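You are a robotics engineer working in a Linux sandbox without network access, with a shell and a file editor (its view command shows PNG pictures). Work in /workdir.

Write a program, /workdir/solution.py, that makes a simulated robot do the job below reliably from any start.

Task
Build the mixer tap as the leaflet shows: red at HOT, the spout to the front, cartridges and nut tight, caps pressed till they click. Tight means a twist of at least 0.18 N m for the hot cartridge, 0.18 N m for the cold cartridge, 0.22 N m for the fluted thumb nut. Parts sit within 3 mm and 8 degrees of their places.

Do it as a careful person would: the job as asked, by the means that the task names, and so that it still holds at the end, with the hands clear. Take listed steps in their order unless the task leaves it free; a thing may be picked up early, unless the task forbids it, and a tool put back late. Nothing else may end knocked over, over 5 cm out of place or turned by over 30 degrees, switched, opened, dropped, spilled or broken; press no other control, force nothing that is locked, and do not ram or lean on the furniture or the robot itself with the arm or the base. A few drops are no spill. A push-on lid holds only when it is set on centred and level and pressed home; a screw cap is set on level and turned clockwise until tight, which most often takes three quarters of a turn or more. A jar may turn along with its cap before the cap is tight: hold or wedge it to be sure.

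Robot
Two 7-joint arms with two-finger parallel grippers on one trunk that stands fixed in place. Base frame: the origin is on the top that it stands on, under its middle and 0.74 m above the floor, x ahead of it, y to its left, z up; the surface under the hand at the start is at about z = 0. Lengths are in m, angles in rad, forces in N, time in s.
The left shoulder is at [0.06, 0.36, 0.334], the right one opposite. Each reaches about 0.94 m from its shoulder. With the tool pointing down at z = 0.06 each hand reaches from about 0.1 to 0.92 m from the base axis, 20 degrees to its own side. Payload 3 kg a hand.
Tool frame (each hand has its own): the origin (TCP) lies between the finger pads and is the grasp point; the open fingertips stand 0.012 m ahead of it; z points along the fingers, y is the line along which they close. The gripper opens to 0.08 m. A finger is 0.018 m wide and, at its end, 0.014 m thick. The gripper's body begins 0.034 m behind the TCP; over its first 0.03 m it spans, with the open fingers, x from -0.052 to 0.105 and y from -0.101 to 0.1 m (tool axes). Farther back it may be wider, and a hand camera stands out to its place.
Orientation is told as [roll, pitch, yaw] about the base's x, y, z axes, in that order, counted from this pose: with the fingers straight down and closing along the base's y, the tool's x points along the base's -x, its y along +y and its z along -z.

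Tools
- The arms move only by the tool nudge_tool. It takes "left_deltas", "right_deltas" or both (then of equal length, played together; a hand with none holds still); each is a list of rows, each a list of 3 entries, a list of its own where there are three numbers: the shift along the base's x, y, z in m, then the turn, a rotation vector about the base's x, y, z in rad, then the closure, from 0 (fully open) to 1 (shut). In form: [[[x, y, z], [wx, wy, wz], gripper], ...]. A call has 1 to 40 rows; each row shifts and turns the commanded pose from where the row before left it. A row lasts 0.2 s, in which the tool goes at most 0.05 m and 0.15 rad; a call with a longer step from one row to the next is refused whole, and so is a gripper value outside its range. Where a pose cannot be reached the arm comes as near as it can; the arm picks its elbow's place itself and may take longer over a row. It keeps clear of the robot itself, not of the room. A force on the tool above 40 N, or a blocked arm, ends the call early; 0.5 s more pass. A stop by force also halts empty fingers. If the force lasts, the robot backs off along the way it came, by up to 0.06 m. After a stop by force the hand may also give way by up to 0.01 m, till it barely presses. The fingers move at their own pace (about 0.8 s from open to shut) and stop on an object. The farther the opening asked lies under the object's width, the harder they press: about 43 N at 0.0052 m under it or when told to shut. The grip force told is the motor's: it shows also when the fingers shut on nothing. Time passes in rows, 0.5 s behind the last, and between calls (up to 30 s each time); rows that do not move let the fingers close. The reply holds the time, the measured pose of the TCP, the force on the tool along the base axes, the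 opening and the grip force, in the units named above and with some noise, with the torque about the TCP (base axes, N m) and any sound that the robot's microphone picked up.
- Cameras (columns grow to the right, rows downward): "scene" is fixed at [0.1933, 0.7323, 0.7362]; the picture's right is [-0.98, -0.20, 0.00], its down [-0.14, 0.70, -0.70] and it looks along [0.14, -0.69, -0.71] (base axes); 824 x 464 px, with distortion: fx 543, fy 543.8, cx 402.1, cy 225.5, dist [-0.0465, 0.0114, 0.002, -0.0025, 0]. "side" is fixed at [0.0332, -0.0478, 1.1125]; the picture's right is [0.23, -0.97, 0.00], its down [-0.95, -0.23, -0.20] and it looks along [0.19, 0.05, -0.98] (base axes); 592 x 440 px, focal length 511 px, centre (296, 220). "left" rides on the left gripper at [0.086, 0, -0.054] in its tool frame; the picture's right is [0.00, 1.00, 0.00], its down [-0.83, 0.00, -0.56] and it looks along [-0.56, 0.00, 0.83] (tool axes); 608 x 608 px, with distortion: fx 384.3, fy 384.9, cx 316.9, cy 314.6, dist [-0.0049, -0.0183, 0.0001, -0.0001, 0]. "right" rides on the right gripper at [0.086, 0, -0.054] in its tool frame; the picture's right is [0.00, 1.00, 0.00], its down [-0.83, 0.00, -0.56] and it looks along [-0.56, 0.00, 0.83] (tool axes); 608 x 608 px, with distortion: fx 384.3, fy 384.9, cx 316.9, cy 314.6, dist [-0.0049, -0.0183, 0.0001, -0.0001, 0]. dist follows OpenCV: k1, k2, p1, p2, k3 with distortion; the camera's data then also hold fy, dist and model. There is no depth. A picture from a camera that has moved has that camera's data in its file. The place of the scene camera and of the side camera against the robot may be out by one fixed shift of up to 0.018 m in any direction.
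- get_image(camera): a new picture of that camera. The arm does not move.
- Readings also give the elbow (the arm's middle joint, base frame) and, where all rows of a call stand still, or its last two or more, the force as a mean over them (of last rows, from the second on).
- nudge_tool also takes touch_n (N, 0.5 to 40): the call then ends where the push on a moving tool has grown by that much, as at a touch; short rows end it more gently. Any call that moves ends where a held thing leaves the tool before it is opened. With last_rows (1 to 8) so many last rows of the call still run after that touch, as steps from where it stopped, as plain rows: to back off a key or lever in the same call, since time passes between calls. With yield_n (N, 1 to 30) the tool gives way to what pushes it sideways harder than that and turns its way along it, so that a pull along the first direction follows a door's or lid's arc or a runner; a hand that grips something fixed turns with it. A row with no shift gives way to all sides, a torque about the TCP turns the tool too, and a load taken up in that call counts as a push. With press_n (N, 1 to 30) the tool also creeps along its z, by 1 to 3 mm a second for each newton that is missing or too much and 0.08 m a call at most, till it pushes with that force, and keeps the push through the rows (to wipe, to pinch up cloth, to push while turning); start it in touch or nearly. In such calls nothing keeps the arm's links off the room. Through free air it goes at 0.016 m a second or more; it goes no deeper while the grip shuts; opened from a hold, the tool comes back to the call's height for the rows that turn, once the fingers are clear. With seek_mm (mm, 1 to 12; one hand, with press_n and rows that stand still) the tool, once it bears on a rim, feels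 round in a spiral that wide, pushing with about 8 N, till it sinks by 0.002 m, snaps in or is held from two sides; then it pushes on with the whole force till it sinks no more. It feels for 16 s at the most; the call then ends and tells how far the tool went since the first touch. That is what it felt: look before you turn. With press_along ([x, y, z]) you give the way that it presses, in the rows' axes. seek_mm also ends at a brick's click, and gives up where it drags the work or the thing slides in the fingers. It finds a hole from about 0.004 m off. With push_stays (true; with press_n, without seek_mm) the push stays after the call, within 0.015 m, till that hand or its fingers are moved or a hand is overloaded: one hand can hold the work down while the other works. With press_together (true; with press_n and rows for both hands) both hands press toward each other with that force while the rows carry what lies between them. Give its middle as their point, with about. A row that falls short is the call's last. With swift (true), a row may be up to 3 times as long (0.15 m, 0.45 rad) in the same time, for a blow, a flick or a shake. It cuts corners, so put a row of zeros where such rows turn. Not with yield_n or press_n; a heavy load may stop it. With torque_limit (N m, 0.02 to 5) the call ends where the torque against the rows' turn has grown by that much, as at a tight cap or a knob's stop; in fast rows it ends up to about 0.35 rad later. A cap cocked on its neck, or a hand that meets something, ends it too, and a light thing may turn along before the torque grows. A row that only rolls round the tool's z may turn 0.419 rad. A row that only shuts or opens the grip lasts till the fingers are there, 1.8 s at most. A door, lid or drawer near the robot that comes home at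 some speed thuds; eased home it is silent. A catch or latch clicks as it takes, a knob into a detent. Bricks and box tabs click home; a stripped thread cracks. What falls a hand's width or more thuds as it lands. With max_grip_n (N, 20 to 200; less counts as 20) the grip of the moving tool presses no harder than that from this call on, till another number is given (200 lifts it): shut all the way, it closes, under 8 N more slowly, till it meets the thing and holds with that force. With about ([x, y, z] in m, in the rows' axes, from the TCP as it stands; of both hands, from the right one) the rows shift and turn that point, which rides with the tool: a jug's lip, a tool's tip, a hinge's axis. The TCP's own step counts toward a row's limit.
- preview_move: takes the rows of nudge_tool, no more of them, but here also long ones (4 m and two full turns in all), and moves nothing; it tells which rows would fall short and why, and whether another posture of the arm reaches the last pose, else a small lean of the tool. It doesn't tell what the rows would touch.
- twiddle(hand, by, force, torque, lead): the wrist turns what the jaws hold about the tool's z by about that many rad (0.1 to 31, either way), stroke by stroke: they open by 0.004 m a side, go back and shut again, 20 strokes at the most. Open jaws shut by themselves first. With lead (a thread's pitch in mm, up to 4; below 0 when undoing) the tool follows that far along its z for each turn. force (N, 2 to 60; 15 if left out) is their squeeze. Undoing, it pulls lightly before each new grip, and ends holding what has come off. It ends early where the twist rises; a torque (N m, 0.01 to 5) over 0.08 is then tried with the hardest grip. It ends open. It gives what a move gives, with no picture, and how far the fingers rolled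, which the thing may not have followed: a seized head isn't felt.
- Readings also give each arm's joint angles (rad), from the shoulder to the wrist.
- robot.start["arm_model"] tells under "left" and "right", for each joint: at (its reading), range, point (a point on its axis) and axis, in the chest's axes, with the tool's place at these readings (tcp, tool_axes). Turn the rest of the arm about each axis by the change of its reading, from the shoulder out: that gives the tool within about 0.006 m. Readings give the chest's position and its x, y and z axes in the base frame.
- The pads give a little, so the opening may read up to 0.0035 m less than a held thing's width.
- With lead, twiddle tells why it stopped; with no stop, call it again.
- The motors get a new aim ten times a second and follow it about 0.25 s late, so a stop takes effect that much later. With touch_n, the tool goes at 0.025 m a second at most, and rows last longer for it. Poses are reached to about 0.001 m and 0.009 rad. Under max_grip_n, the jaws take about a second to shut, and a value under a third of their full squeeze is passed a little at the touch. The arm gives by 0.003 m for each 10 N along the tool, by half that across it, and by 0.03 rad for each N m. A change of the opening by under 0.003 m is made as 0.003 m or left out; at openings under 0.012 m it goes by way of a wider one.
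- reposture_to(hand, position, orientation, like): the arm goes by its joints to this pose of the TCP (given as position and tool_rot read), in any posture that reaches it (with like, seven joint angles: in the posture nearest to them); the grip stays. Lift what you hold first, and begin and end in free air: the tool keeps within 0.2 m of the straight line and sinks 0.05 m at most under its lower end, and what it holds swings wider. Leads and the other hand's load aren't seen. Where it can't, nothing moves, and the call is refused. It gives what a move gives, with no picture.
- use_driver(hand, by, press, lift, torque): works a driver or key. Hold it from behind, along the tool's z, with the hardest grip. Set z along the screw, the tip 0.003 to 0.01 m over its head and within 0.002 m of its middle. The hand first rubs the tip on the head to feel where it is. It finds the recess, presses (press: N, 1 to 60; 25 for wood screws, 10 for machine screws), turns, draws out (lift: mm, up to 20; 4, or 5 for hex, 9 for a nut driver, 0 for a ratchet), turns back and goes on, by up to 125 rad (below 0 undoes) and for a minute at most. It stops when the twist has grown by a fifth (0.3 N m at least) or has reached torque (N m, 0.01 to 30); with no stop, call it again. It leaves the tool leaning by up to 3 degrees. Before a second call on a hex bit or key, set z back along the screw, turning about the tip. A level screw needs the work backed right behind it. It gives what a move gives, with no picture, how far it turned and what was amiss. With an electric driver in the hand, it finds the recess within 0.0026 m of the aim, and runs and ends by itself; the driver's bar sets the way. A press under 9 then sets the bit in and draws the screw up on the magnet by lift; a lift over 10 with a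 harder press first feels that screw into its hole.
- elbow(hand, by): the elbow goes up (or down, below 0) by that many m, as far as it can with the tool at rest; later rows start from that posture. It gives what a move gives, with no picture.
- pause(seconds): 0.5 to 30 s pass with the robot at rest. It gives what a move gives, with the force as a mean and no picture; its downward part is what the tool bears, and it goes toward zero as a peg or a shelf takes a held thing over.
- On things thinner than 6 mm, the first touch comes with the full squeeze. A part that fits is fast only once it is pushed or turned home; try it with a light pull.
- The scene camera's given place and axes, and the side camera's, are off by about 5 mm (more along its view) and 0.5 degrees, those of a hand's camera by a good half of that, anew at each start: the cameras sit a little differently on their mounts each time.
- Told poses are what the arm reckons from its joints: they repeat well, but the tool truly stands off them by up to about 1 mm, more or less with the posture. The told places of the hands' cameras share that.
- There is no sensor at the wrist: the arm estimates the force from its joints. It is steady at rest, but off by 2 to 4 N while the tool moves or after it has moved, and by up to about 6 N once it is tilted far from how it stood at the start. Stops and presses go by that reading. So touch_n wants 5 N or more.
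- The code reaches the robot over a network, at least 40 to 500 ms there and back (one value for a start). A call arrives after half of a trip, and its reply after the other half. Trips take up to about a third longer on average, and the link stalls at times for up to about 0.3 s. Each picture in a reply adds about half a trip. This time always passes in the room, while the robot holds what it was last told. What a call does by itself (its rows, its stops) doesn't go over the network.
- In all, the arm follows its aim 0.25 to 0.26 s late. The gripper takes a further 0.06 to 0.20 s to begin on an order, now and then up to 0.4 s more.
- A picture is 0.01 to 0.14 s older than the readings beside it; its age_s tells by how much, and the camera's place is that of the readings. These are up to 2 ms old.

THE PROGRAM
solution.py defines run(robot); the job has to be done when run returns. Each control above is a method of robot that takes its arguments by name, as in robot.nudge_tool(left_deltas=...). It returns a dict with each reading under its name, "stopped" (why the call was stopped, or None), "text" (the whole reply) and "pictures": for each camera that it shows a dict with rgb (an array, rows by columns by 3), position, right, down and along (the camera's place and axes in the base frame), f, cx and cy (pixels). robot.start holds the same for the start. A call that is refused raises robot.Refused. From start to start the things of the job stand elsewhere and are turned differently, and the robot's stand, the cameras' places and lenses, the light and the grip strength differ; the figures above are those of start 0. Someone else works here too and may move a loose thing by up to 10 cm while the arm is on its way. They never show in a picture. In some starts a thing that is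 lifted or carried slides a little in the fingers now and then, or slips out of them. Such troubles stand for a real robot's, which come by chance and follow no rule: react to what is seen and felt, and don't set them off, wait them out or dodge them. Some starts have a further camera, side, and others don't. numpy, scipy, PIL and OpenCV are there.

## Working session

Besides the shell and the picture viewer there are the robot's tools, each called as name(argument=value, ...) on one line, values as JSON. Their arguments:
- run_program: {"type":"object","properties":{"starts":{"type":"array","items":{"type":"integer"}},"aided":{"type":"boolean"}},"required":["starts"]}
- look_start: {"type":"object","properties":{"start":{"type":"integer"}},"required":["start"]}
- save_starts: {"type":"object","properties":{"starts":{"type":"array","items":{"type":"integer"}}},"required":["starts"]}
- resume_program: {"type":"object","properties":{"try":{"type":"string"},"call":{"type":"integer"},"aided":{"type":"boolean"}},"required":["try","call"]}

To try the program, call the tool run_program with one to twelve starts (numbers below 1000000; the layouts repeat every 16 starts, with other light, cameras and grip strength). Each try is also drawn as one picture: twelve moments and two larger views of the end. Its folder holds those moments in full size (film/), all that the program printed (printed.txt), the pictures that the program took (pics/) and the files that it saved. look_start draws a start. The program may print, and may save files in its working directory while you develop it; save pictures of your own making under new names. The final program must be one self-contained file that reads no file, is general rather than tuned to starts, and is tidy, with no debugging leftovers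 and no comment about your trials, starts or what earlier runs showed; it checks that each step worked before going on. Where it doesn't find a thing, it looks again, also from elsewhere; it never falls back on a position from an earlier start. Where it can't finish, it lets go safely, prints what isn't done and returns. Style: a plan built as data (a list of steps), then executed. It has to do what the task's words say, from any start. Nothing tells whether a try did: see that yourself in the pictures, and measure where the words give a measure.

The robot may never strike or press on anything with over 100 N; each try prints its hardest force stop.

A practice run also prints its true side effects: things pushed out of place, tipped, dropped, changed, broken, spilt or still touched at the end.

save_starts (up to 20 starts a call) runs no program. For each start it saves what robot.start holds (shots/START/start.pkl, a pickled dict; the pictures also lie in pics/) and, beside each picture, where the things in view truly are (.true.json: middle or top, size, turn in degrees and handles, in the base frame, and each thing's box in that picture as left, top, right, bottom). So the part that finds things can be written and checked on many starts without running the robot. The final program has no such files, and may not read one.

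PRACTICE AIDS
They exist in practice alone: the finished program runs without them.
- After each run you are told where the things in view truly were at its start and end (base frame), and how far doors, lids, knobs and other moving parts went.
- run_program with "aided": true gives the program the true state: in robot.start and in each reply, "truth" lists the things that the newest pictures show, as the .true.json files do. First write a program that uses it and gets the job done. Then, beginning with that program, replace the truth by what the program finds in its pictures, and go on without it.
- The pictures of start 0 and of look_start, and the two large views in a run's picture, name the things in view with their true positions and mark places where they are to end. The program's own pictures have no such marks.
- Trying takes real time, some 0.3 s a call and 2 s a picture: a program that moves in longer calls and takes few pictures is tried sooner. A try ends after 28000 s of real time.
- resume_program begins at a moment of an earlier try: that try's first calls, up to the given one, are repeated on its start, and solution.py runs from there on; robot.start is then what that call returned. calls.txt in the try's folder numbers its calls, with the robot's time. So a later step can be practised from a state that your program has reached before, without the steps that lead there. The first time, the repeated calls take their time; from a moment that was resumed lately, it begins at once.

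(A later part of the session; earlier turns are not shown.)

View /workdir/tmp/a.png

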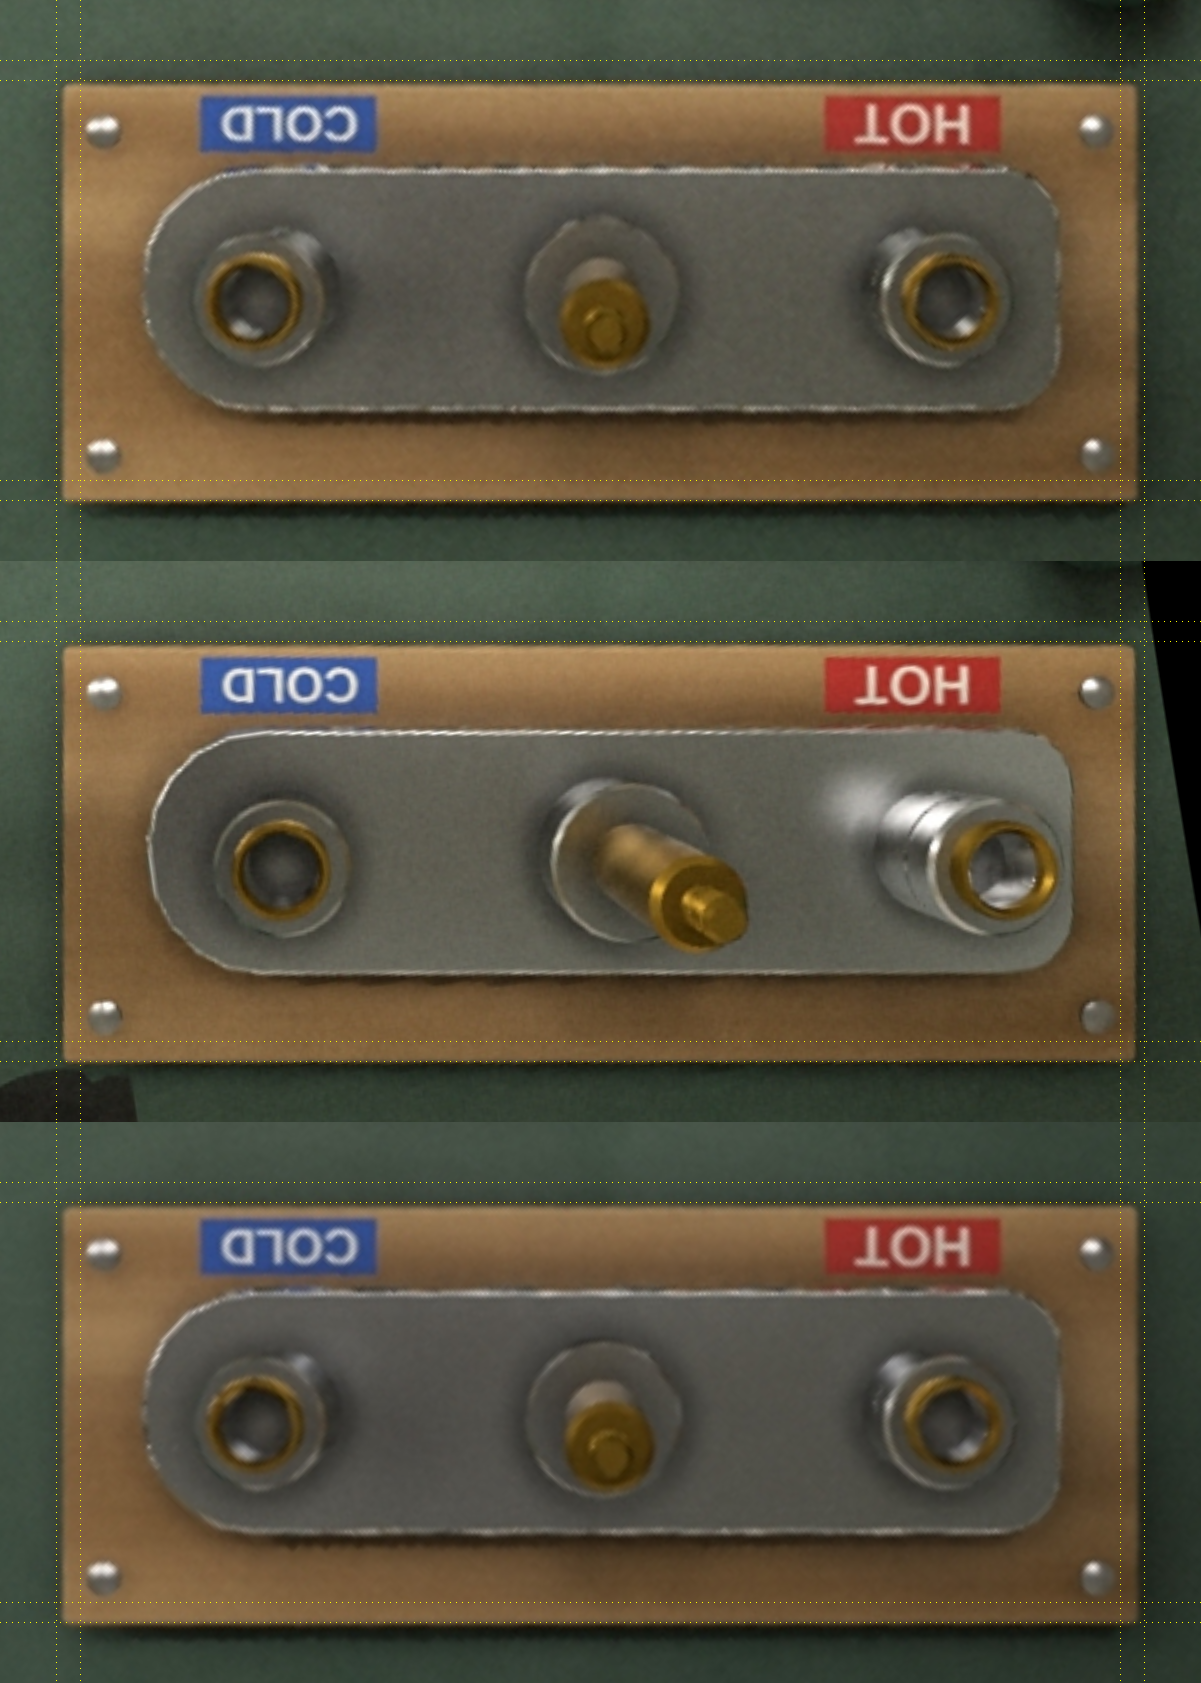

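```bash
cd /workdir; wc -l src/*; cat dev/mk.sh; cat src/00_head* src/10_geom* src/20_view*
```

```text
    59 src/00_head.py
   164 src/10_geom.py
   232 src/20_view.py
   249 src/30_parts.py
    69 src/35_edges.py
   128 src/37_fallen.py
   157 src/40_room.py
    93 src/45_sift.py
   310 src/50_arm.py
   200 src/60_grasp.py
   371 src/70_job.py
   174 src/75_steps.py
    48 src/80_plan.py
  2254 total
#!/bin/bash
cd /workdir; cat src/00_head.py dev/spy.py $(ls src/*.py | tail -n +2) > solution.py; python -m py_compile solution.py && wc -l solution.py
"""Builds the mixer tap on its board, part by part, in the leaflet's order."""
import re
from collections import Counter
from contextlib import suppress
from copy import copy
from dataclasses import dataclass, field, replace
from functools import cached_property, lru_cache
from itertools import chain, islice, product
from typing import Callable

import cv2
import numpy as np
from numpy.linalg import norm
from scipy.ndimage import maximum_filter
from scipy.optimize import least_squares
from scipy.spatial.transform import Rotation

MM = 0.001
UP = np.array([0.0, 0.0, 1.0])
FINGERS_DOWN = np.diag([-1.0, 1.0, -1.0])

# The robot
JOINT_MARGINS = np.array([0.3, 0.3, 0.3, 0.15, 0.3, 0.2, 0.4])
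LINK_RADIUS = 0.065
FULL_OPENING = 0.08
CAMERA_AT = np.array([0.086, 0.0, -0.054])
CAMERA_ALONG = np.array([-0.5625, 0.0, 0.8268])
TRAVEL_HEIGHT = 0.16
LOOK_HEIGHT = 0.055
CARRY_GAP = 0.012
LEANS = (0, 0.2, 0.35, 0.5, 0.65, 0.8, 0.95)
STEEP_LEANS = (-0.55, -0.45, -0.35, -0.2, *LEANS, 1.05, 1.15)
STRAIGHT_DOWN = (0.5, 0.35, 0.65, 0.8, 0.2, 0.95)  # leans of the hand for looking, the best first
SLANTING = (0.05, 0.2, 0.35, 0.5)

# The board, in its own frame: x away from the robot, y toward HOT
LABEL_AT = (-39 * MM, 78 * MM, 14.1 * MM)
LABEL_HALF = (6.95 * MM, 21.93 * MM)
SEATS = {'hot': (0.0, 78 * MM), 'cold': (0.0, -78 * MM), 'middle': (0.0, 0.0)}
SEAT_PROFILES = {'hot': ((15, 45.4), (10.8, 50.4)), 'cold': ((15, 45.4), (10.8, 50.4)),
                 'middle': ((17, 40), (8.8, 82), (4, 93.6))}  # radius and top of each step, in mm
BOARD_HALF = (55 * MM, 136 * MM)
RACK_TOP = 18 * MM
LEAFLET_SLOPE = np.radians(60)
LEAFLET_TOP = 0.275


class Trouble(Exception):
    """A step did not go as it should; it may be tried again."""


class Dropped(Trouble):
    """A part has left the hand."""


class Unseated(Trouble):
    """The part that the step before has set on a seat has to be set there anew."""


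# ---------------------------------------------------------------- geometry

def turn(axis, angle):
    """Rotation matrices about a unit axis, one for each angle."""
    k = np.cross(np.eye(3), axis)
    angle = np.asarray(angle, float)[..., None, None]
    return np.eye(3) + np.sin(angle) * k + (1 - np.cos(angle)) * (k @ k)


def apply(rotation, vector):
    return (rotation @ np.asarray(vector)[..., None])[..., 0]


def wrap(angle, period=2 * np.pi):
    return (angle + period / 2) % period - period / 2


def heading(angle):
    return np.stack([np.cos(angle), np.sin(angle)], -1)


def circle(count):
    """Points evenly round the level unit circle."""
    return np.c_[heading(np.arange(count) * 2 * np.pi / count), np.zeros(count)]


def unit(vectors):
    return vectors / (norm(vectors, axis=-1, keepdims=True) + 1e-9)


def dot(a, b):
    return np.sum(a * b, -1, keepdims=True)


def bearing(vector):
    return float(np.arctan2(vector[1], vector[0]))


def point(xy, z):
    return np.array([xy[0], xy[1], z], float)


def grid(*axes):
    """All combinations of the axes' values, one to a row."""
    return np.stack(np.meshgrid(*axes, indexing='ij'), -1).reshape(-1, len(axes))


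def span(reach, step):
    count = int(round(reach / step))
    return np.arange(-count, count + 1) * step


def attitude(yaw, lean=0.0):
    """The tool's axes. A lean tips the hand's body away from its camera, with the jaws level."""
    return turn(UP, yaw) @ turn([0, 1, 0], lean) @ FINGERS_DOWN


@dataclass(frozen=True)
class Pose:
    at: np.ndarray
    yaw: float
    lean: float = 0.0

    @property
    def axes(self):
        return attitude(self.yaw, self.lean)

    def moved(self, shift):
        return replace(self, at=self.at + shift)

    def level(self, z):
        return replace(self, at=point(self.at, z))


def difference(at, axes, goal):
    """The shift and the turn that lead from a place and axes to a pose."""
    return goal.at - at, Rotation.from_matrix(goal.axes @ axes.T).as_rotvec()


def angle_about(axis, u, v):
    return np.arctan2(np.cross(u, v) @ axis, np.sum(u * v, -1) - (u @ axis) * (v @ axis))


def angles_for_dot(axis, u, v, wanted):
    """The two turns of u about the axis after which u.v has the wanted value."""
    middle = angle_about(axis, u, v)
    size = norm(np.cross(u, axis), axis=-1) * norm(np.cross(v, axis), axis=-1)
    cosine = (wanted - (u @ axis) * (v @ axis)) / (size + 1e-12)
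    offset = np.arccos(np.where(abs(cosine) <= 1, cosine, np.nan))
    return middle - offset, middle + offset


class Chain:
    """Forward and inverse kinematics of one arm, in the base frame."""

    def __init__(self, model, chest, chest_axes):
        axes = np.array(chest_axes).T
        self.at = np.array(model['at'])
        self.low, self.high = np.array(model['range']).T
        self.points = np.array(model['point']) @ axes.T + chest
        self.axes = np.array(model['axis']) @ axes.T
        self.axes /= norm(self.axes, axis=1)[:, None]
        self.tcp = axes @ model['tcp'] + chest
        self.tool = Rotation.from_matrix(axes @ np.array(model['tool_axes']).T).as_matrix()
        self.shoulder = self.points[1]
        self.backward = np.ones(7)
        self.backward[4] = np.sign(self.axes[4] @ (self.points[3] - self.points[5]))
        self.backward[6] = np.sign(self.axes[6] @ (self.points[6] - self.tcp))

    def forward(self, joints):
        """The tool's place and axes, and each joint's place and axis."""
        rotation = np.eye(3)
        place = self.points[0] + np.zeros(joints.shape[:-1] + (3,))
        places, axes = [], []
        for i, following in enumerate([*self.points[1:], self.tcp]):
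            rotation = rotation @ turn(self.axes[i], joints[..., i] - self.at[i])
            places.append(place)
            axes.append(rotation @ self.axes[i])
            place = place + rotation @ (following - self.points[i])
        return place, rotation @ self.tool, np.stack(places, -2), np.stack(axes, -2)

    def inverse(self, pose, samples=160):
        """The postures that reach a pose, found by sweeping the last joint."""
        a, (_, shoulder, _, elbow, _, wrist, flange) = self.axes, self.points
        d7 = np.linspace(self.low[6], self.high[6], samples) - self.at[6]
        r7 = pose.axes @ self.tool.T
        r6 = r7 @ turn(a[6], -d7)
        back = shoulder - (pose.at + r7 @ (flange - self.tcp) + r6 @ (wrist - flange))
        upper, lower = shoulder - elbow, wrist - elbow
        found = []
        for d4 in angles_for_dot(a[3], lower, upper, (upper @ upper + lower @ lower - np.sum(back ** 2, -1)) / 2):
            from_forearm = apply(turn(a[3], -d4), upper) - lower
            from_hand = apply(r6.swapaxes(1, 2), back)
            for d6 in angles_for_dot(a[5], from_hand, a[4], from_forearm @ a[4]):
                d5 = angle_about(a[4], apply(turn(a[5], d6), from_hand), from_forearm)
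                r3 = r6 @ turn(a[5], -d6) @ turn(a[4], -d5) @ turn(a[3], -d4)
                for d2 in angles_for_dot(a[1], a[2], a[0], r3 @ a[2] @ a[0]):
                    d1 = angle_about(a[0], turn(a[1], d2) @ a[2], r3 @ a[2])
                    d3 = angle_about(a[2], a[3], turn(a[1], -d2) @ turn(a[0], -d1) @ r3 @ a[3])
                    found.append(np.stack([d1, d2, d3, d4, d5, d6, d7], -1))
        middle = (self.low + self.high) / 2
        joints = wrap(np.vstack(found) + self.at - middle) + middle
        return joints[np.all((joints > self.low) & (joints < self.high), 1)]

    def strain(self, joints):
        """How awkward postures are: twisted out of the arm's plane, or near the joints' ends."""
        margin = np.minimum(joints - self.low, self.high - joints)
        near_end = np.clip(1 - margin / JOINT_MARGINS, 0, None) ** 2
        twist = abs(joints[..., 2]) + 0.5 * abs(joints[..., 4])
        return twist + 3 * near_end.sum(-1) + 3 * np.clip(0.6 - joints[..., 3], 0, None)

    def links(self, joints):
        """Centres of balls of LINK_RADIUS that enclose the arm from the shoulder to the hand."""
        _, _, p, a = self.forward(joints)
        p, a = np.moveaxis(p, -2, 0), np.moveaxis(a * self.backward[:, None], -2, 0)
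        balls = [p[1] + side * a[1] for side in (-0.06, 0, 0.06)]
        balls += [p[1] + share * (p[2] - p[1]) for share in (0.3, 0.6, 0.85)]
        balls += [p[3] + side * a[3] for side in (-0.055, 0, 0.055)]
        balls += [p[5] + back * a[4] for back in (0.3, 0.22)]
        balls += [p[5] + back * a[4] + side * a[5] for back in (0.11, 0) for side in (-0.05, 0.05)]
        balls += [p[6] + along * a[6] for along in (0.085, 0.15)]
        return np.stack(balls, -2)


# ---------------------------------------------------------------- pictures

class View:
    """One picture of a hand's camera, with the camera's true place on its mount."""

    def __init__(self, picture, mount, opening):
        self.rgb = picture['rgb']
        self.opening = opening
        self.focal = float(picture['f']), float(picture.get('fy', picture['f']))
        self.centre = float(picture['cx']), float(picture['cy'])
        self.lens = [float(k) for k in picture.get('dist', [0] * 5)]
        told = np.array([picture['right'], picture['down'], picture['along']]).T
        self.told_axes = Rotation.from_matrix(told).as_matrix()
        self.told_origin = np.array(picture['position'])
        self.tinted = lru_cache(None)(lambda tint: np.ascontiguousarray(tint(self.tones)))
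        self.remount(mount)

    def remount(self, mount):
        self.origin = self.told_origin + self.told_axes @ mount[:3]
        self.axes = self.told_axes @ Rotation.from_rotvec(mount[3:]).as_matrix()

    def from_tool(self, points):
        """Points given in the tool's frame, in the base frame."""
        camera = np.array([[0, 1, 0], np.cross(CAMERA_ALONG, [0, 1, 0]), CAMERA_ALONG])
        return self.told_origin + (points - CAMERA_AT) @ (self.told_axes @ camera).T

    @cached_property
    def tones(self):
        """The colours, balanced on the white of the fingers and scaled so that a middling one is 1."""
        tones = cv2.GaussianBlur(np.sqrt(self.rgb.astype(np.float32) / 255), (0, 0), 0.6)
        aside = self.opening / 2 + np.array([17, 19, 21]) * MM
        white = np.median(sample(tones, self.project(self.from_tool(
            grid([8 * MM], np.r_[aside, -aside], np.array([-24, -22, -20]) * MM)))), 0)
        balance = np.clip(white / max(white[1], 1e-3), 0.88, 1.08)
        return tones / (balance * np.median(tones[::4, ::4, 1])).astype(np.float32)

    @cached_property
    def slopes(self):
        return [cv2.Sobel(self.tones, cv2.CV_32F, *order, ksize=3) / 8 for order in ((1, 0), (0, 1))]

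    @cached_property
    def unhidden(self):
        """1 where the picture shows the room, 0 on the fingers and along the edge."""
        mask = np.zeros(self.rgb.shape[:2], np.uint8)
        mask[3:-3, 3:-3] = 1
        for box in finger_boxes(self.opening):
            outline = self.project(self.from_tool(grid(*np.reshape(box, (3, 2)))))
            cv2.fillConvexPoly(mask, cv2.convexHull(outline.astype(np.int32)), 0)
        return mask.astype(np.float32)

    def veiled(self, posts, share):
        """The same view, in which what stands in these solids counts only by that share."""
        view, veil = copy(self), np.ones_like(self.unhidden)
        for *ends, radius, top in posts:
            corners = [point(xy, z) + (radius + MM) * circle(12) for xy in np.reshape(ends, (2, 2)) for z in (0, top)]
            cv2.fillConvexPoly(veil, cv2.convexHull(self.project(np.vstack(corners)).astype(np.int32)), share)
        view.unhidden = self.unhidden * veil
        return view

    def project(self, points):
        local = (points - self.origin.astype(points.dtype)) @ self.axes.astype(points.dtype)
        depth = np.maximum(local[..., 2], 1e-3)
        x, y = np.clip(local[..., 0] / depth, -1.3, 1.3), np.clip(local[..., 1] / depth, -1.3, 1.3)
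        k1, k2, p1, p2, k3 = self.lens
        r2 = x * x + y * y
        scale = 1 + r2 * (k1 + r2 * (k2 + r2 * k3))
        u = x * scale + 2 * p1 * x * y + p2 * (r2 + 2 * x * x)
        v = y * scale + 2 * p2 * x * y + p1 * (r2 + 2 * y * y)
        return np.stack([u * self.focal[0] + self.centre[0], v * self.focal[1] + self.centre[1]], -1)

    def sees(self, points):
        return sample(self.unhidden, self.project(points)) > 0.99


def sample(image, pixels):
    """The image's values at these pixels, interpolated; 0 outside it."""
    flat = pixels.reshape(-1, 2).astype(np.float32)
    padded = np.resize(flat, (-(-len(flat) // 1024), 1024, 2))
    values = cv2.remap(image, padded, None, cv2.INTER_LINEAR)
    return values.reshape(-1, *image.shape[2:])[:len(flat)].reshape(pixels.shape[:-1] + image.shape[2:])


class Area:
    """A grid over a part of the table, on which pictures are laid out as seen from straight above."""

    def __init__(self, middle, reach, step):
        self.step = step
        xs, ys = (m + span(r, step) for m, r in zip(middle, np.broadcast_to(reach, 2)))
        self.xy = grid(xs, ys).reshape(len(xs), len(ys), 2).astype(np.float32)

    def points(self, z):
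        return np.dstack([self.xy, np.broadcast_to(np.float32(z), self.xy.shape[:2])])

    def lay_out(self, view, z):
        """The view's colours on the level plane at this height, and where it shows that plane."""
        pixels = view.project(self.points(z))
        return sample(view.tones, pixels), sample(view.unhidden, pixels) > 0.99

    def value_at(self, values, xy):
        return sample(values, ((xy - self.xy[0, 0]) / self.step)[..., ::-1])

    def peaks(self, values, apart, count):
        """The highest local maxima above 0, as pairs of a value and a place."""
        found = np.argwhere((values == maximum_filter(values, int(apart / self.step))) & (values > 0))
        found = found[np.argsort(-values[tuple(found.T)])[:count]]
        return [(float(values[i, j]), self.xy[i, j].astype(float)) for i, j in found]


def red(tones):
    return tones[..., 0] - np.maximum(tones[..., 1], tones[..., 2])


def blue(tones):
    return tones[..., 2] - np.maximum(tones[..., 0], tones[..., 1])


def pale(tones):
    return 2 * np.minimum(tones[..., 0], tones[..., 2]) - tones[..., 1]


def dark(tones):
    return -np.maximum(tones[..., 0], tones[..., 1])


def golden(tones):
    return np.minimum(tones[..., 0], tones[..., 1]) - tones[..., 2]


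def brown(tones):
    return np.minimum(2 * (tones[..., 0] - tones[..., 1]), 2 * (tones[..., 1] - tones[..., 2]))


# ---------------------------------------------------------------- the board

@dataclass(frozen=True, eq=False)
class Board:
    xy: np.ndarray
    yaw: float

    def place(self, local):
        return np.asarray(local) @ turn(UP, self.yaw).T + point(self.xy, 0)

    def seat(self, name):
        return self.place(point(SEATS[name], 0))[:2]

    def posts(self):
        """The wood in three strips, the plate, and the steps of the seats."""
        posts = []
        for x, radius, top, y in ((-44, 11, 14, 128), (44, 11, 14, 128), (0, 45, 14, 92), (0, 30, 24, 84)):
            start, end = self.place(MM * np.array([[x, y, 0], [x, -y, 0]]))
            posts.append(post(start, radius * MM, top * MM, end))
        return posts + [post(self.seat(seat), radius * MM, top * MM)
                        for seat, steps in SEAT_PROFILES.items() for radius, top in steps]


def spot_board(view, near):
    """The board by its red and its blue label, or None."""
    area = Area(near, 0.45, 1.5 * MM)
    tones, _ = area.lay_out(view, LABEL_AT[2])
    reds, blues = (cv2.blur(np.clip(tint(tones), 0, None), (7, 7)) for tint in (red, blue))
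    along = LABEL_AT[1] + np.linspace(-0.75, 0.75, 9)[:, None] * LABEL_HALF[1]
    best, board = 0.06, None
    for _, hot in area.peaks(cv2.blur(reds, (17, 17)), 0.03, 10):
        for _, cold in area.peaks(cv2.blur(blues, (17, 17)), 0.03, 6):
            if abs(norm(hot - cold) - 2 * LABEL_AT[1]) < 0.025:
                way, middle = (hot - cold) / norm(hot - cold), (hot + cold) / 2
                score = min(np.sort(area.value_at(reds, middle + along * way))[2] / 2,
                            np.sort(area.value_at(blues, middle - along * way))[2])
                if score > best:
                    yaw = bearing(way) - np.pi / 2
                    best, board = score, Board(middle - LABEL_AT[0] * heading(yaw), yaw)
    return board


def label_outline(side):
    """Points along the edges of a label, and the outward direction at each."""
    points, outward = [], []
    for across, count in ((0, 14), (1, 6)):
        for sign in (-1, 1):
            edge = np.zeros((count, 3))
            edge[:, across] = sign
            outward.append(edge.copy())
            edge[:, 1 - across] = np.linspace(-0.8, 0.8, count)
            points.append(edge * [*LABEL_HALF, 0] + np.multiply(LABEL_AT, [1, side, 1]))
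    return np.vstack(points), np.vstack(outward)


def label_edges(view, board, side, window):
    """Where a label's edges show near their expected place: points, pixels and edge normals."""
    points, outward = label_outline(side)
    pixels = view.project(board.place(points))
    ahead = view.project(board.place(points + 0.1 * MM * np.cross(UP, outward))) - pixels
    normals = ahead[:, ::-1] * [-1, 1] / (norm(ahead, axis=1)[:, None] + 1e-9)
    normals *= np.sign(np.sum(normals * (view.project(board.place(points + MM * outward)) - pixels), 1))[:, None]
    steps = span(window + 1, 0.25)
    tones = sample(view.tones, pixels[:, None] + normals[:, None] * steps[:, None])
    tint = tones[..., 0] - tones[..., 1] if side > 0 else tones[..., 2] - tones[..., 0]
    fall = tint[:, :-8] - tint[:, 8:]
    near_peak = abs(np.arange(fall.shape[1]) - fall.argmax(1)[:, None]) < 8
    weights = np.clip(fall - 0.6 * fall.max(1)[:, None], 0, None) * near_peak
    offsets = weights @ steps[4:-4] / (weights.sum(1) + 1e-9)
    good = (fall.max(1) > 0.07) & (abs(offsets) < window - 0.3) & view.sees(board.place(points))
    good &= good.mean() > 0.6
    return points[good], (pixels + normals * offsets[:, None])[good], normals[good]


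def fit_mount_and_board(views, board):
    """The camera's true place on its hand and the board's place, from the labels in several views."""
    usual = np.array([5 * MM] * 3 + [0.006] * 3)
    state = np.r_[np.zeros(6), board.xy, board.yaw]

    def misfit(trial):
        misses = [trial[:6] / usual]
        for view, points, pixels, normals in edges:
            view.remount(trial[:6])
            misses.append(np.sum((view.project(Board(trial[6:8], trial[8]).place(points)) - pixels) * normals, 1))
        return np.concatenate(misses)

    for window in (14, 14, 10, 6, 4, 2.5, 2):
        for view in views:
            view.remount(state[:6])
        edges = [(view, *label_edges(view, Board(state[6:8], state[8]), side, window))
                 for view in views for side in (1, -1)]
        fit = least_squares(misfit, state, loss='soft_l1', f_scale=max(0.3, window / 8), x_scale=MM)
        state = fit.x
    if len(fit.fun) < 200 or np.median(abs(fit.fun)) > 0.5:
        raise Trouble('the labels on the board do not show clearly')
    for view in views:
        view.remount(state[:6])
    return state[:6], Board(state[6:8], state[8])
```

```bash
cd /workdir; cat src/30_parts* src/35_edges*
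```

```text
# ---------------------------------------------------------------- the parts

@dataclass(frozen=True, eq=False)
class Kind:
    """A kind of part. Lengths are in mm, heights count from its foot, and limbs run along its x."""
    name: str
    count: int
    radius: float
    height: float
    tint: Callable      # the colour in which it stands out
    drum: tuple         # radius, lower and upper end of its body in that colour
    face: float         # the height of its upper face
    bands: tuple        # pairs of radii: one on the face, one off it
    rims: tuple         # radius and height of its sharp round edges, as seen from above
    under: tuple        # the same from below; none where both ends are alike
    tips: float         # the height to which the fingertips come down on it
    width: float        # what the jaws read on it
    racked: float = 0   # the height of its foot where it comes on a rack
    brass: tuple = ()   # further drums, of brass
    hole: float = 0     # the radius of the hole through a thin ring
    limbs: int = 0      # how many stand out round it, evenly spaced
    limb: tuple = ()    # distance, height and radius along one of them
    nozzle: tuple = ()  # the same for what hangs from its end
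    flats: int = 0      # how many flats it has for the jaws
    grip: float = 200   # the hardest that it may be gripped, in N

    @property
    def middle(self):
        return UP * (self.drum[1] + self.drum[2]) / 2 * MM

    def limb_points(self, aside, lift):
        """Points along every limb, moved by these shares of its radius, and the way that each limb runs."""
        path = np.array(self.limb, float)
        along = np.linspace(path[0, 0], path[-1, 0], 24 // self.limbs)
        height, radius = (np.interp(along, path[:, 0], path[:, i]) for i in (1, 2))
        points = np.c_[along, aside * radius, height + lift * radius] * MM
        ways = np.gradient(points, axis=0)
        turns = turn(UP, np.arange(self.limbs) * 2 * np.pi / self.limbs)
        return [np.vstack(v @ turns.swapaxes(1, 2)) for v in (points, ways / norm(ways, axis=1)[:, None])]

    def footprint(self, yaw):
        """Points round the ground that it covers."""
        points = [np.zeros(3), self.radius * MM * circle(10)]
        if self.limbs:
            points.append(self.limb_points(0, 0)[0][2::3] * [1.2, 1.2, 0])
        return np.vstack(points) @ turn(UP, yaw).T

    def balls(self):
        """The middles and radii of balls that make up its limbs."""
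        found = [[x, 0, z, radius] for x, z, radius in self.nozzle] * np.full((1, 4), MM) if self.nozzle else np.zeros((0, 4))
        if self.limbs:
            core, side = (self.limb_points(aside, 0)[0][1::2] for aside in (0, 1))
            found = np.vstack([found, np.c_[core, norm(side - core, axis=1)]])
        return found[:, :3], found[:, 3]

    @lru_cache(None)
    def hull(self, share=1.0):
        """Points all round its outside, or round this share of its thickness."""
        rims = [MM * (share * radius * circle(12) + end * UP) for radius, *ends in (self.drum, *self.brass) for end in ends]
        return np.vstack(rims + [at + share * radius * np.r_[np.eye(3), -np.eye(3)] for at, radius in zip(*self.balls())])


def cartridge(name, tint):
    return Kind(name, 1, 14.5, 56.5, tint, (12, 21, 30.2), 30, ((8.5, 18),), ((4, 55.4), (12, 30.2)), ((7, 0),), 14, 24,
                racked=6, brass=((13, 10, 21), (7, 0, 10), (4, 30, 56)), flats=6)


def cap(name, tint):
    return Kind(name, 1, 11, 12, tint, (11, 0, 10), 10, ((8, 14.5), (1, 14.5)), ((11, 10),), ((11, 0), (4.2, 0)), 0, 20.7)


KINDS = {kind.name: kind for kind in (
    Kind('spout', 1, 18, 32, pale, (18, 0, 31), 31.5, ((13, 6), (15.5, 21)), ((9.4, 30.6), (18, 30.6), (10.6, 32)),
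         ((18, 0), (9.4, 0)), 22, 35.2, limbs=1, limb=((22, 14.5, 7.5), (45, 17, 7.5), (72, 36, 7.5), (95, 38, 7.5)),
         nozzle=((108, 10, 9.5), (107, 30, 8))),
    Kind('handle', 2, 15, 14, pale, (13.6, 0, 13), 13, ((10.5, 5.5),), ((8, 13), (13.6, 12), (12, 14)), ((13.6, 0), (8, 0)),
         0, 27.6, limbs=4, limb=((16.5, 7, 3.7), (20.5, 7, 3.7), (23.5, 7, 5), (26, 7, 5))),
    cartridge('hot cartridge', red),
    cartridge('cold cartridge', blue),
    Kind('flange', 2, 26, 10, pale, (25.5, 0, 9.5), 9.5, ((18, 13), (22, 27.5)), ((15.6, 9.7), (24.6, 9.2)),
         ((15.6, 0), (26, 0)), 0, 50.3),
    Kind('slip ring', 2, 17, 5, pale, (17, 0, 5), 5, ((12.5, 6), (14.5, 20)), ((9.4, 4.4), (17, 4.8)), (), 0, 32.5,
         racked=24, hole=9.4),
    Kind('seal', 2, 15.2, 5.5, dark, (14.8, 2, 3.5), 4, ((13.3, 5.5), (13.3, 18.5)), ((15.2, 2.5), (11.6, 3.6)), (), 0.5, 28.6,
         racked=24, hole=11.6, grip=20),
    Kind('bell', 2, 20.5, 43, pale, (20, 0, 41), 42, ((7.5, 2), (14.5, 22)), ((4.8, 43), (19.2, 40), (16, 43)),
         ((20.5, 0), (18, 0)), 29, 39.5),
    Kind('bush', 2, 7.5, 12.5, pale, (7.5, 0, 12.5), 12, ((6, 2), (6, 10.5)), ((4.4, 12), (7.5, 12)), (), 0, 14.1),
    cap('red cap', red),
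    cap('blue cap', blue),
    Kind('nut', 1, 17, 20.5, pale, (16.5, 0, 16), 15, ((11, 20), (2, 20)), ((16.5, 13.5), (12.8, 17.5)), ((17, 0), (4.5, 0)),
         5, 33))}


@dataclass(eq=False)
class Part:
    kind: Kind
    foot: np.ndarray
    yaw: float = 0.0
    score: float = 0.0

    def posts(self):
        kind, z = self.kind, self.foot[2]
        if kind.flats:
            return [post(self.foot, kind.radius * MM, z + kind.face * MM), post(self.foot, 4.5 * MM, z + kind.height * MM)]
        posts = [post(self.foot, kind.radius * MM, z + kind.height * MM)]
        for i in range(kind.limbs):
            way = MM * heading(self.yaw + i * 2 * np.pi / kind.limbs)
            for (start, _, _), (end, height, radius) in zip(kind.limb, kind.limb[1:]):
                end += 15 * (end > 90)
                posts.append(post(self.foot[:2] + start * way, radius * MM, z + (height + radius) * MM,
                                  self.foot[:2] + end * way))
        return posts


@dataclass(eq=False)
class Rack:
    xy: np.ndarray
    yaw: float

    def posts(self):
        along, across = heading(self.yaw), heading(self.yaw + np.pi / 2)
        posts = [post(self.xy + aside * across - 0.068 * along, 0.009, RACK_TOP, self.xy + aside * across + 0.068 * along)
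                 for aside in (-0.016, 0, 0.016)]
        return posts + [post(self.xy + end * along, 0.0125, 0.024) for end in (-0.054, 0.054)]

    def holds(self, xy):
        return min(norm(self.xy + place * heading(self.yaw) - xy[:2]) for place in (-0.054, 0, 0.054)) < 0.012


# ---------------------------------------------------------------- finding things

def steepness(view, points):
    """The weight of a view at these points: the more, the more steeply it looks down on them."""
    rays = points - view.origin.astype(points.dtype)
    return (rays[..., 2] ** 2 / np.sum(rays ** 2, -1)) ** 3


def contrast(kind, on, off):
    """How well points on a part stand out from points off it, from -1 to 1."""
    return np.clip((on - off) / (0.3 if kind.tint is red else 0.15), -1, 1)


def face_map(views, area, kind, foot):
    """For each place in the area, how much it looks like this kind's face; and whether any view shows it."""
    z, (rows, columns) = foot + kind.face * MM, area.xy.shape[:2]
    margin = int(np.max(kind.bands) * MM / area.step) + 1
    ways = heading(np.arange(16) * np.pi / 8 + 0.1) * MM / area.step
    total, weight = 0, 0
    for view in views:
        tones, seen = area.lay_out(view, z)
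        values = np.pad(kind.tint(tones), margin)

        def ring(radius):
            return [values[i:i + rows, j:j + columns] for i, j in np.rint(margin + ways * radius).astype(int)]

        score = np.min([sum(contrast(kind, *pair) for pair in zip(ring(on), ring(off))) for on, off in kind.bands], 0)
        share = cv2.erode(seen.astype(np.uint8), np.ones((2 * margin - 3,) * 2)) * steepness(view, area.points(z))
        total, weight = total + share * score / len(ways), weight + share
    return total / (weight + 0.01), weight > 0.1


def limb_fit(views, kind, foot):
    """The turn at which limbs show best round a face, and how well they show."""
    yaws = np.arange(0, 2 * np.pi / kind.limbs, 0.02)
    turns = turn(UP, yaws).swapaxes(1, 2)
    middle, left, right = (kind.limb_points(aside, lift)[0] @ turns + foot for aside, lift in ((0, 0.5), (2, 0), (-2, 0)))
    total, weight = 0, 0
    for view in views:
        on, *off = (kind.tint(sample(view.tones, view.project(points))) for points in (middle, left, right))
        share = (view.sees(left) & view.sees(right)) * steepness(view, middle)
        total, weight = total + np.sum(share * contrast(kind, on, np.maximum(*off)), 1), weight + share.sum(1)
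    scores = total / (weight + 0.5)
    near_best = np.clip(scores - 0.8 * scores.max(), 0, None)
    return np.angle(near_best @ np.exp(1j * kind.limbs * yaws)) / kind.limbs, scores.max()


def spindle_shows(views, kind, foot):
    """How well a brass spindle shows over the middle of a coloured face."""
    tip = foot + UP * (kind.height - 2) * MM
    collar = foot + (8.5 * circle(8) + kind.face * UP) * MM
    scores = [np.median(contrast(kind, *(kind.tint(sample(view.tones, view.project(p))) for p in (collar, tip))))
              + np.clip(brown(sample(view.tones, view.project(tip))) / 0.1, -1, 0)
              for view in views if view.sees(tip)]
    return np.median(scores) if scores else 0.0


def candidates(views, area, kind, foot, allowed=True):
    """Places in the area that look like an upright part of this kind with its foot at that height."""
    scores, _ = face_map(views, area, kind, foot)
    parts = []
    for score, xy in area.peaks(scores * allowed, 0.02, 40):
        if score > 0.55:
            part = Part(kind, point(xy, foot), score=score)
            if kind.limbs:
                part.yaw, shown = limb_fit(views, kind, part.foot)
                part.score = min(score, shown + 0.3)
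            if kind.flats:
                part.score = min(score, spindle_shows(views, kind, part.foot) + 0.3)
            parts.append(part)
    return sorted(parts, key=lambda part: -part.score)


def blend(views, area, z, tint):
    """One tint on a level plane, from all views together."""
    total, weight = 0, 1e-9
    for view in views:
        tones, seen = area.lay_out(view, z)
        share = seen * steepness(view, area.points(z))
        total, weight = total + share * tint(tones), weight + share
    return total / weight


def find_racks(views, area, allowed):
    """The wooden racks, as oblongs of brown."""
    wood = np.where(allowed, np.clip(blend(views, area, RACK_TOP, brown) / 0.1, 0, 1), 0).astype(np.float32)
    offsets = span(0.09, area.step)
    yaws = np.arange(0, np.pi, np.pi / 60)
    scores = []
    for yaw in yaws:
        along, across = abs(grid(offsets, offsets) @ heading(np.array([yaw, yaw + np.pi / 2])).T).T
        inside, near = (along < 0.075) & (across < 0.024), (along < 0.085) & (across < 0.034)
        edge = inside & ((along > 0.07) | (across > 0.015))
        kernel = edge / edge.sum() - (near & ~inside) / (near & ~inside).sum()
        scores.append(cv2.filter2D(wood, -1, kernel.reshape(len(offsets), -1)))
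    best = np.argmax(scores, 0).astype(np.float32)
    return [Rack(xy, yaws[int(round(float(area.value_at(best, xy))))])
            for score, xy in area.peaks(np.max(scores, 0), 0.09, 2) if score > 0.55]


def find_leaflet(views, board):
    """The two ends of the foot of the leaflet, which stands behind the board; None where it doesn't show."""
    area = Area(board.xy + [0.25, 0], (0.17, 0.55), 2 * MM)
    paleness = blend(views, area, 0.0, lambda tones: tones[..., 0] + pale(tones))
    paper = (paleness > np.median(paleness[:40]) + 0.6).astype(np.uint8)
    paper = cv2.morphologyEx(paper, cv2.MORPH_CLOSE, np.ones((5, 5)))
    count, labels, stats, _ = cv2.connectedComponentsWithStats(paper)
    if count < 2 or stats[1:, cv2.CC_STAT_AREA].max() < 3000:
        return None
    paper = labels == 1 + stats[1:, cv2.CC_STAT_AREA].argmax()
    columns = np.flatnonzero(paper.any(0))
    x, y = area.xy[paper.argmax(0)[columns], columns].T
    half = len(x) // 3
    slope = np.median((x[half:] - x[:-half]) / (y[half:] - y[:-half]))
    offset = np.median(x - slope * y)
    on_foot = y[x - slope * y - offset < 0.008]
    return np.array([[offset + slope * end, end] for end in (on_foot.min(), on_foot.max())], float)


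# ---------------------------------------------------------------- measuring closely

def outline(kind, feet, axes, origin):
    """Points on the edges of a part, for many poses, as seen from the origin; and the way each edge runs."""
    ring = circle(40)
    back = axes.swapaxes(-1, -2)
    points = np.vstack([MM * (radius * ring + height * UP) for radius, height in kind.rims]) @ back + feet[:, None]
    ways = np.broadcast_to(np.tile(np.cross(UP, ring), (len(kind.rims), 1)) @ back, points.shape)
    if kind.limbs:
        core, along = kind.limb_points(0, 0)
        radius = norm(kind.limb_points(1, 0)[0] - core, axis=1)[:, None]
        core = core @ back + feet[:, None]
        along = np.broadcast_to(along @ back, core.shape)
        aside = np.cross(along, core - origin)
        aside *= radius / norm(aside, axis=-1, keepdims=True)
        points, ways = np.hstack([points, core + aside, core - aside]), np.hstack([ways, along, along])
    return points, ways


def edge_slopes(view, points, ways):
    """How steeply the picture changes across and along edges at these points, and whether it shows them."""
    pixels = view.project(points)
    du, dv = np.split(unit(view.project(points + 0.2 * MM * ways) - pixels), 2, -1)
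    by_u, by_v = (sample(slope, pixels) for slope in view.slopes)
    return norm(by_u * dv - by_v * du, axis=-1), norm(by_u * du + by_v * dv, axis=-1), sample(view.unhidden, pixels)


def edge_fit(view, kind, feet, axes):
    """For many poses of an upright part, how sharply the picture shows edges where the part has them."""
    across, _, seen = edge_slopes(view, *outline(kind, feet, axes, view.origin))
    return np.sum(seen * np.sqrt(across), -1) / (0.9 * seen.sum(-1) + 0.1 * seen.shape[-1])


def search(score, reaches, steps):
    """The offsets at which a score is highest, first on a grid and then ever more finely; and that score."""
    offsets, steps = grid(*map(span, reaches, steps)), np.array(steps, float)
    for _ in range(5):
        scores = np.concatenate([score(some) for some in np.array_split(offsets, len(offsets) // 1000 + 1)])
        best, steps = offsets[scores.argmax()], steps / 2
        offsets = best + grid(*map(span, 2 * steps * (np.array(reaches) > 0), steps))
    return best, float(scores.max())


def refine(view, part, aside=0.0, height=0.0, yaw=0.0):
    """An upright part, moved and turned by up to so much to where its edges show best."""
    def score(offsets):
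        return edge_fit(view, part.kind, part.foot + offsets[:, :3], turn(UP, part.yaw + offsets[:, 3]))

    reaches = [aside, aside, height, yaw * bool(part.kind.limbs)]
    best, sharpness = search(score, reaches, [0.5 * MM, 0.5 * MM, 0.7 * MM, 0.03])
    return Part(part.kind, part.foot + best[:3], part.yaw + best[3], sharpness)


def seal_sits(view, part):
    """Whether the brass ring of a seat shows all round, with black rubber round it."""
    ring = circle(24)
    tones = sample(view.tones, view.project(part.foot + MM * (np.multiply.outer([8, 9, 10, 11, 13.5], ring) + 4.2 * UP)))
    return (tones[:4, :, 0] - tones[:4, :, 2]).max(0).min() > 0.12 and np.median(-dark(tones[4])) < 0.92


def face_shows(view, part):
    """How well the upper face of a part stands out where it is taken to be, from -1 to 1."""
    kind, ring = part.kind, circle(24)
    on, off = np.moveaxis(part.foot + MM * (np.multiply.outer(kind.bands, ring) + kind.face * UP), 1, 0)
    seen = view.sees(on) & view.sees(off)
    scores = contrast(kind, *(kind.tint(sample(view.tones, view.project(points))) for points in (on, off)))
    return float(np.min(np.sum(scores * seen, 1) / (seen.sum(1) + 1)))
```

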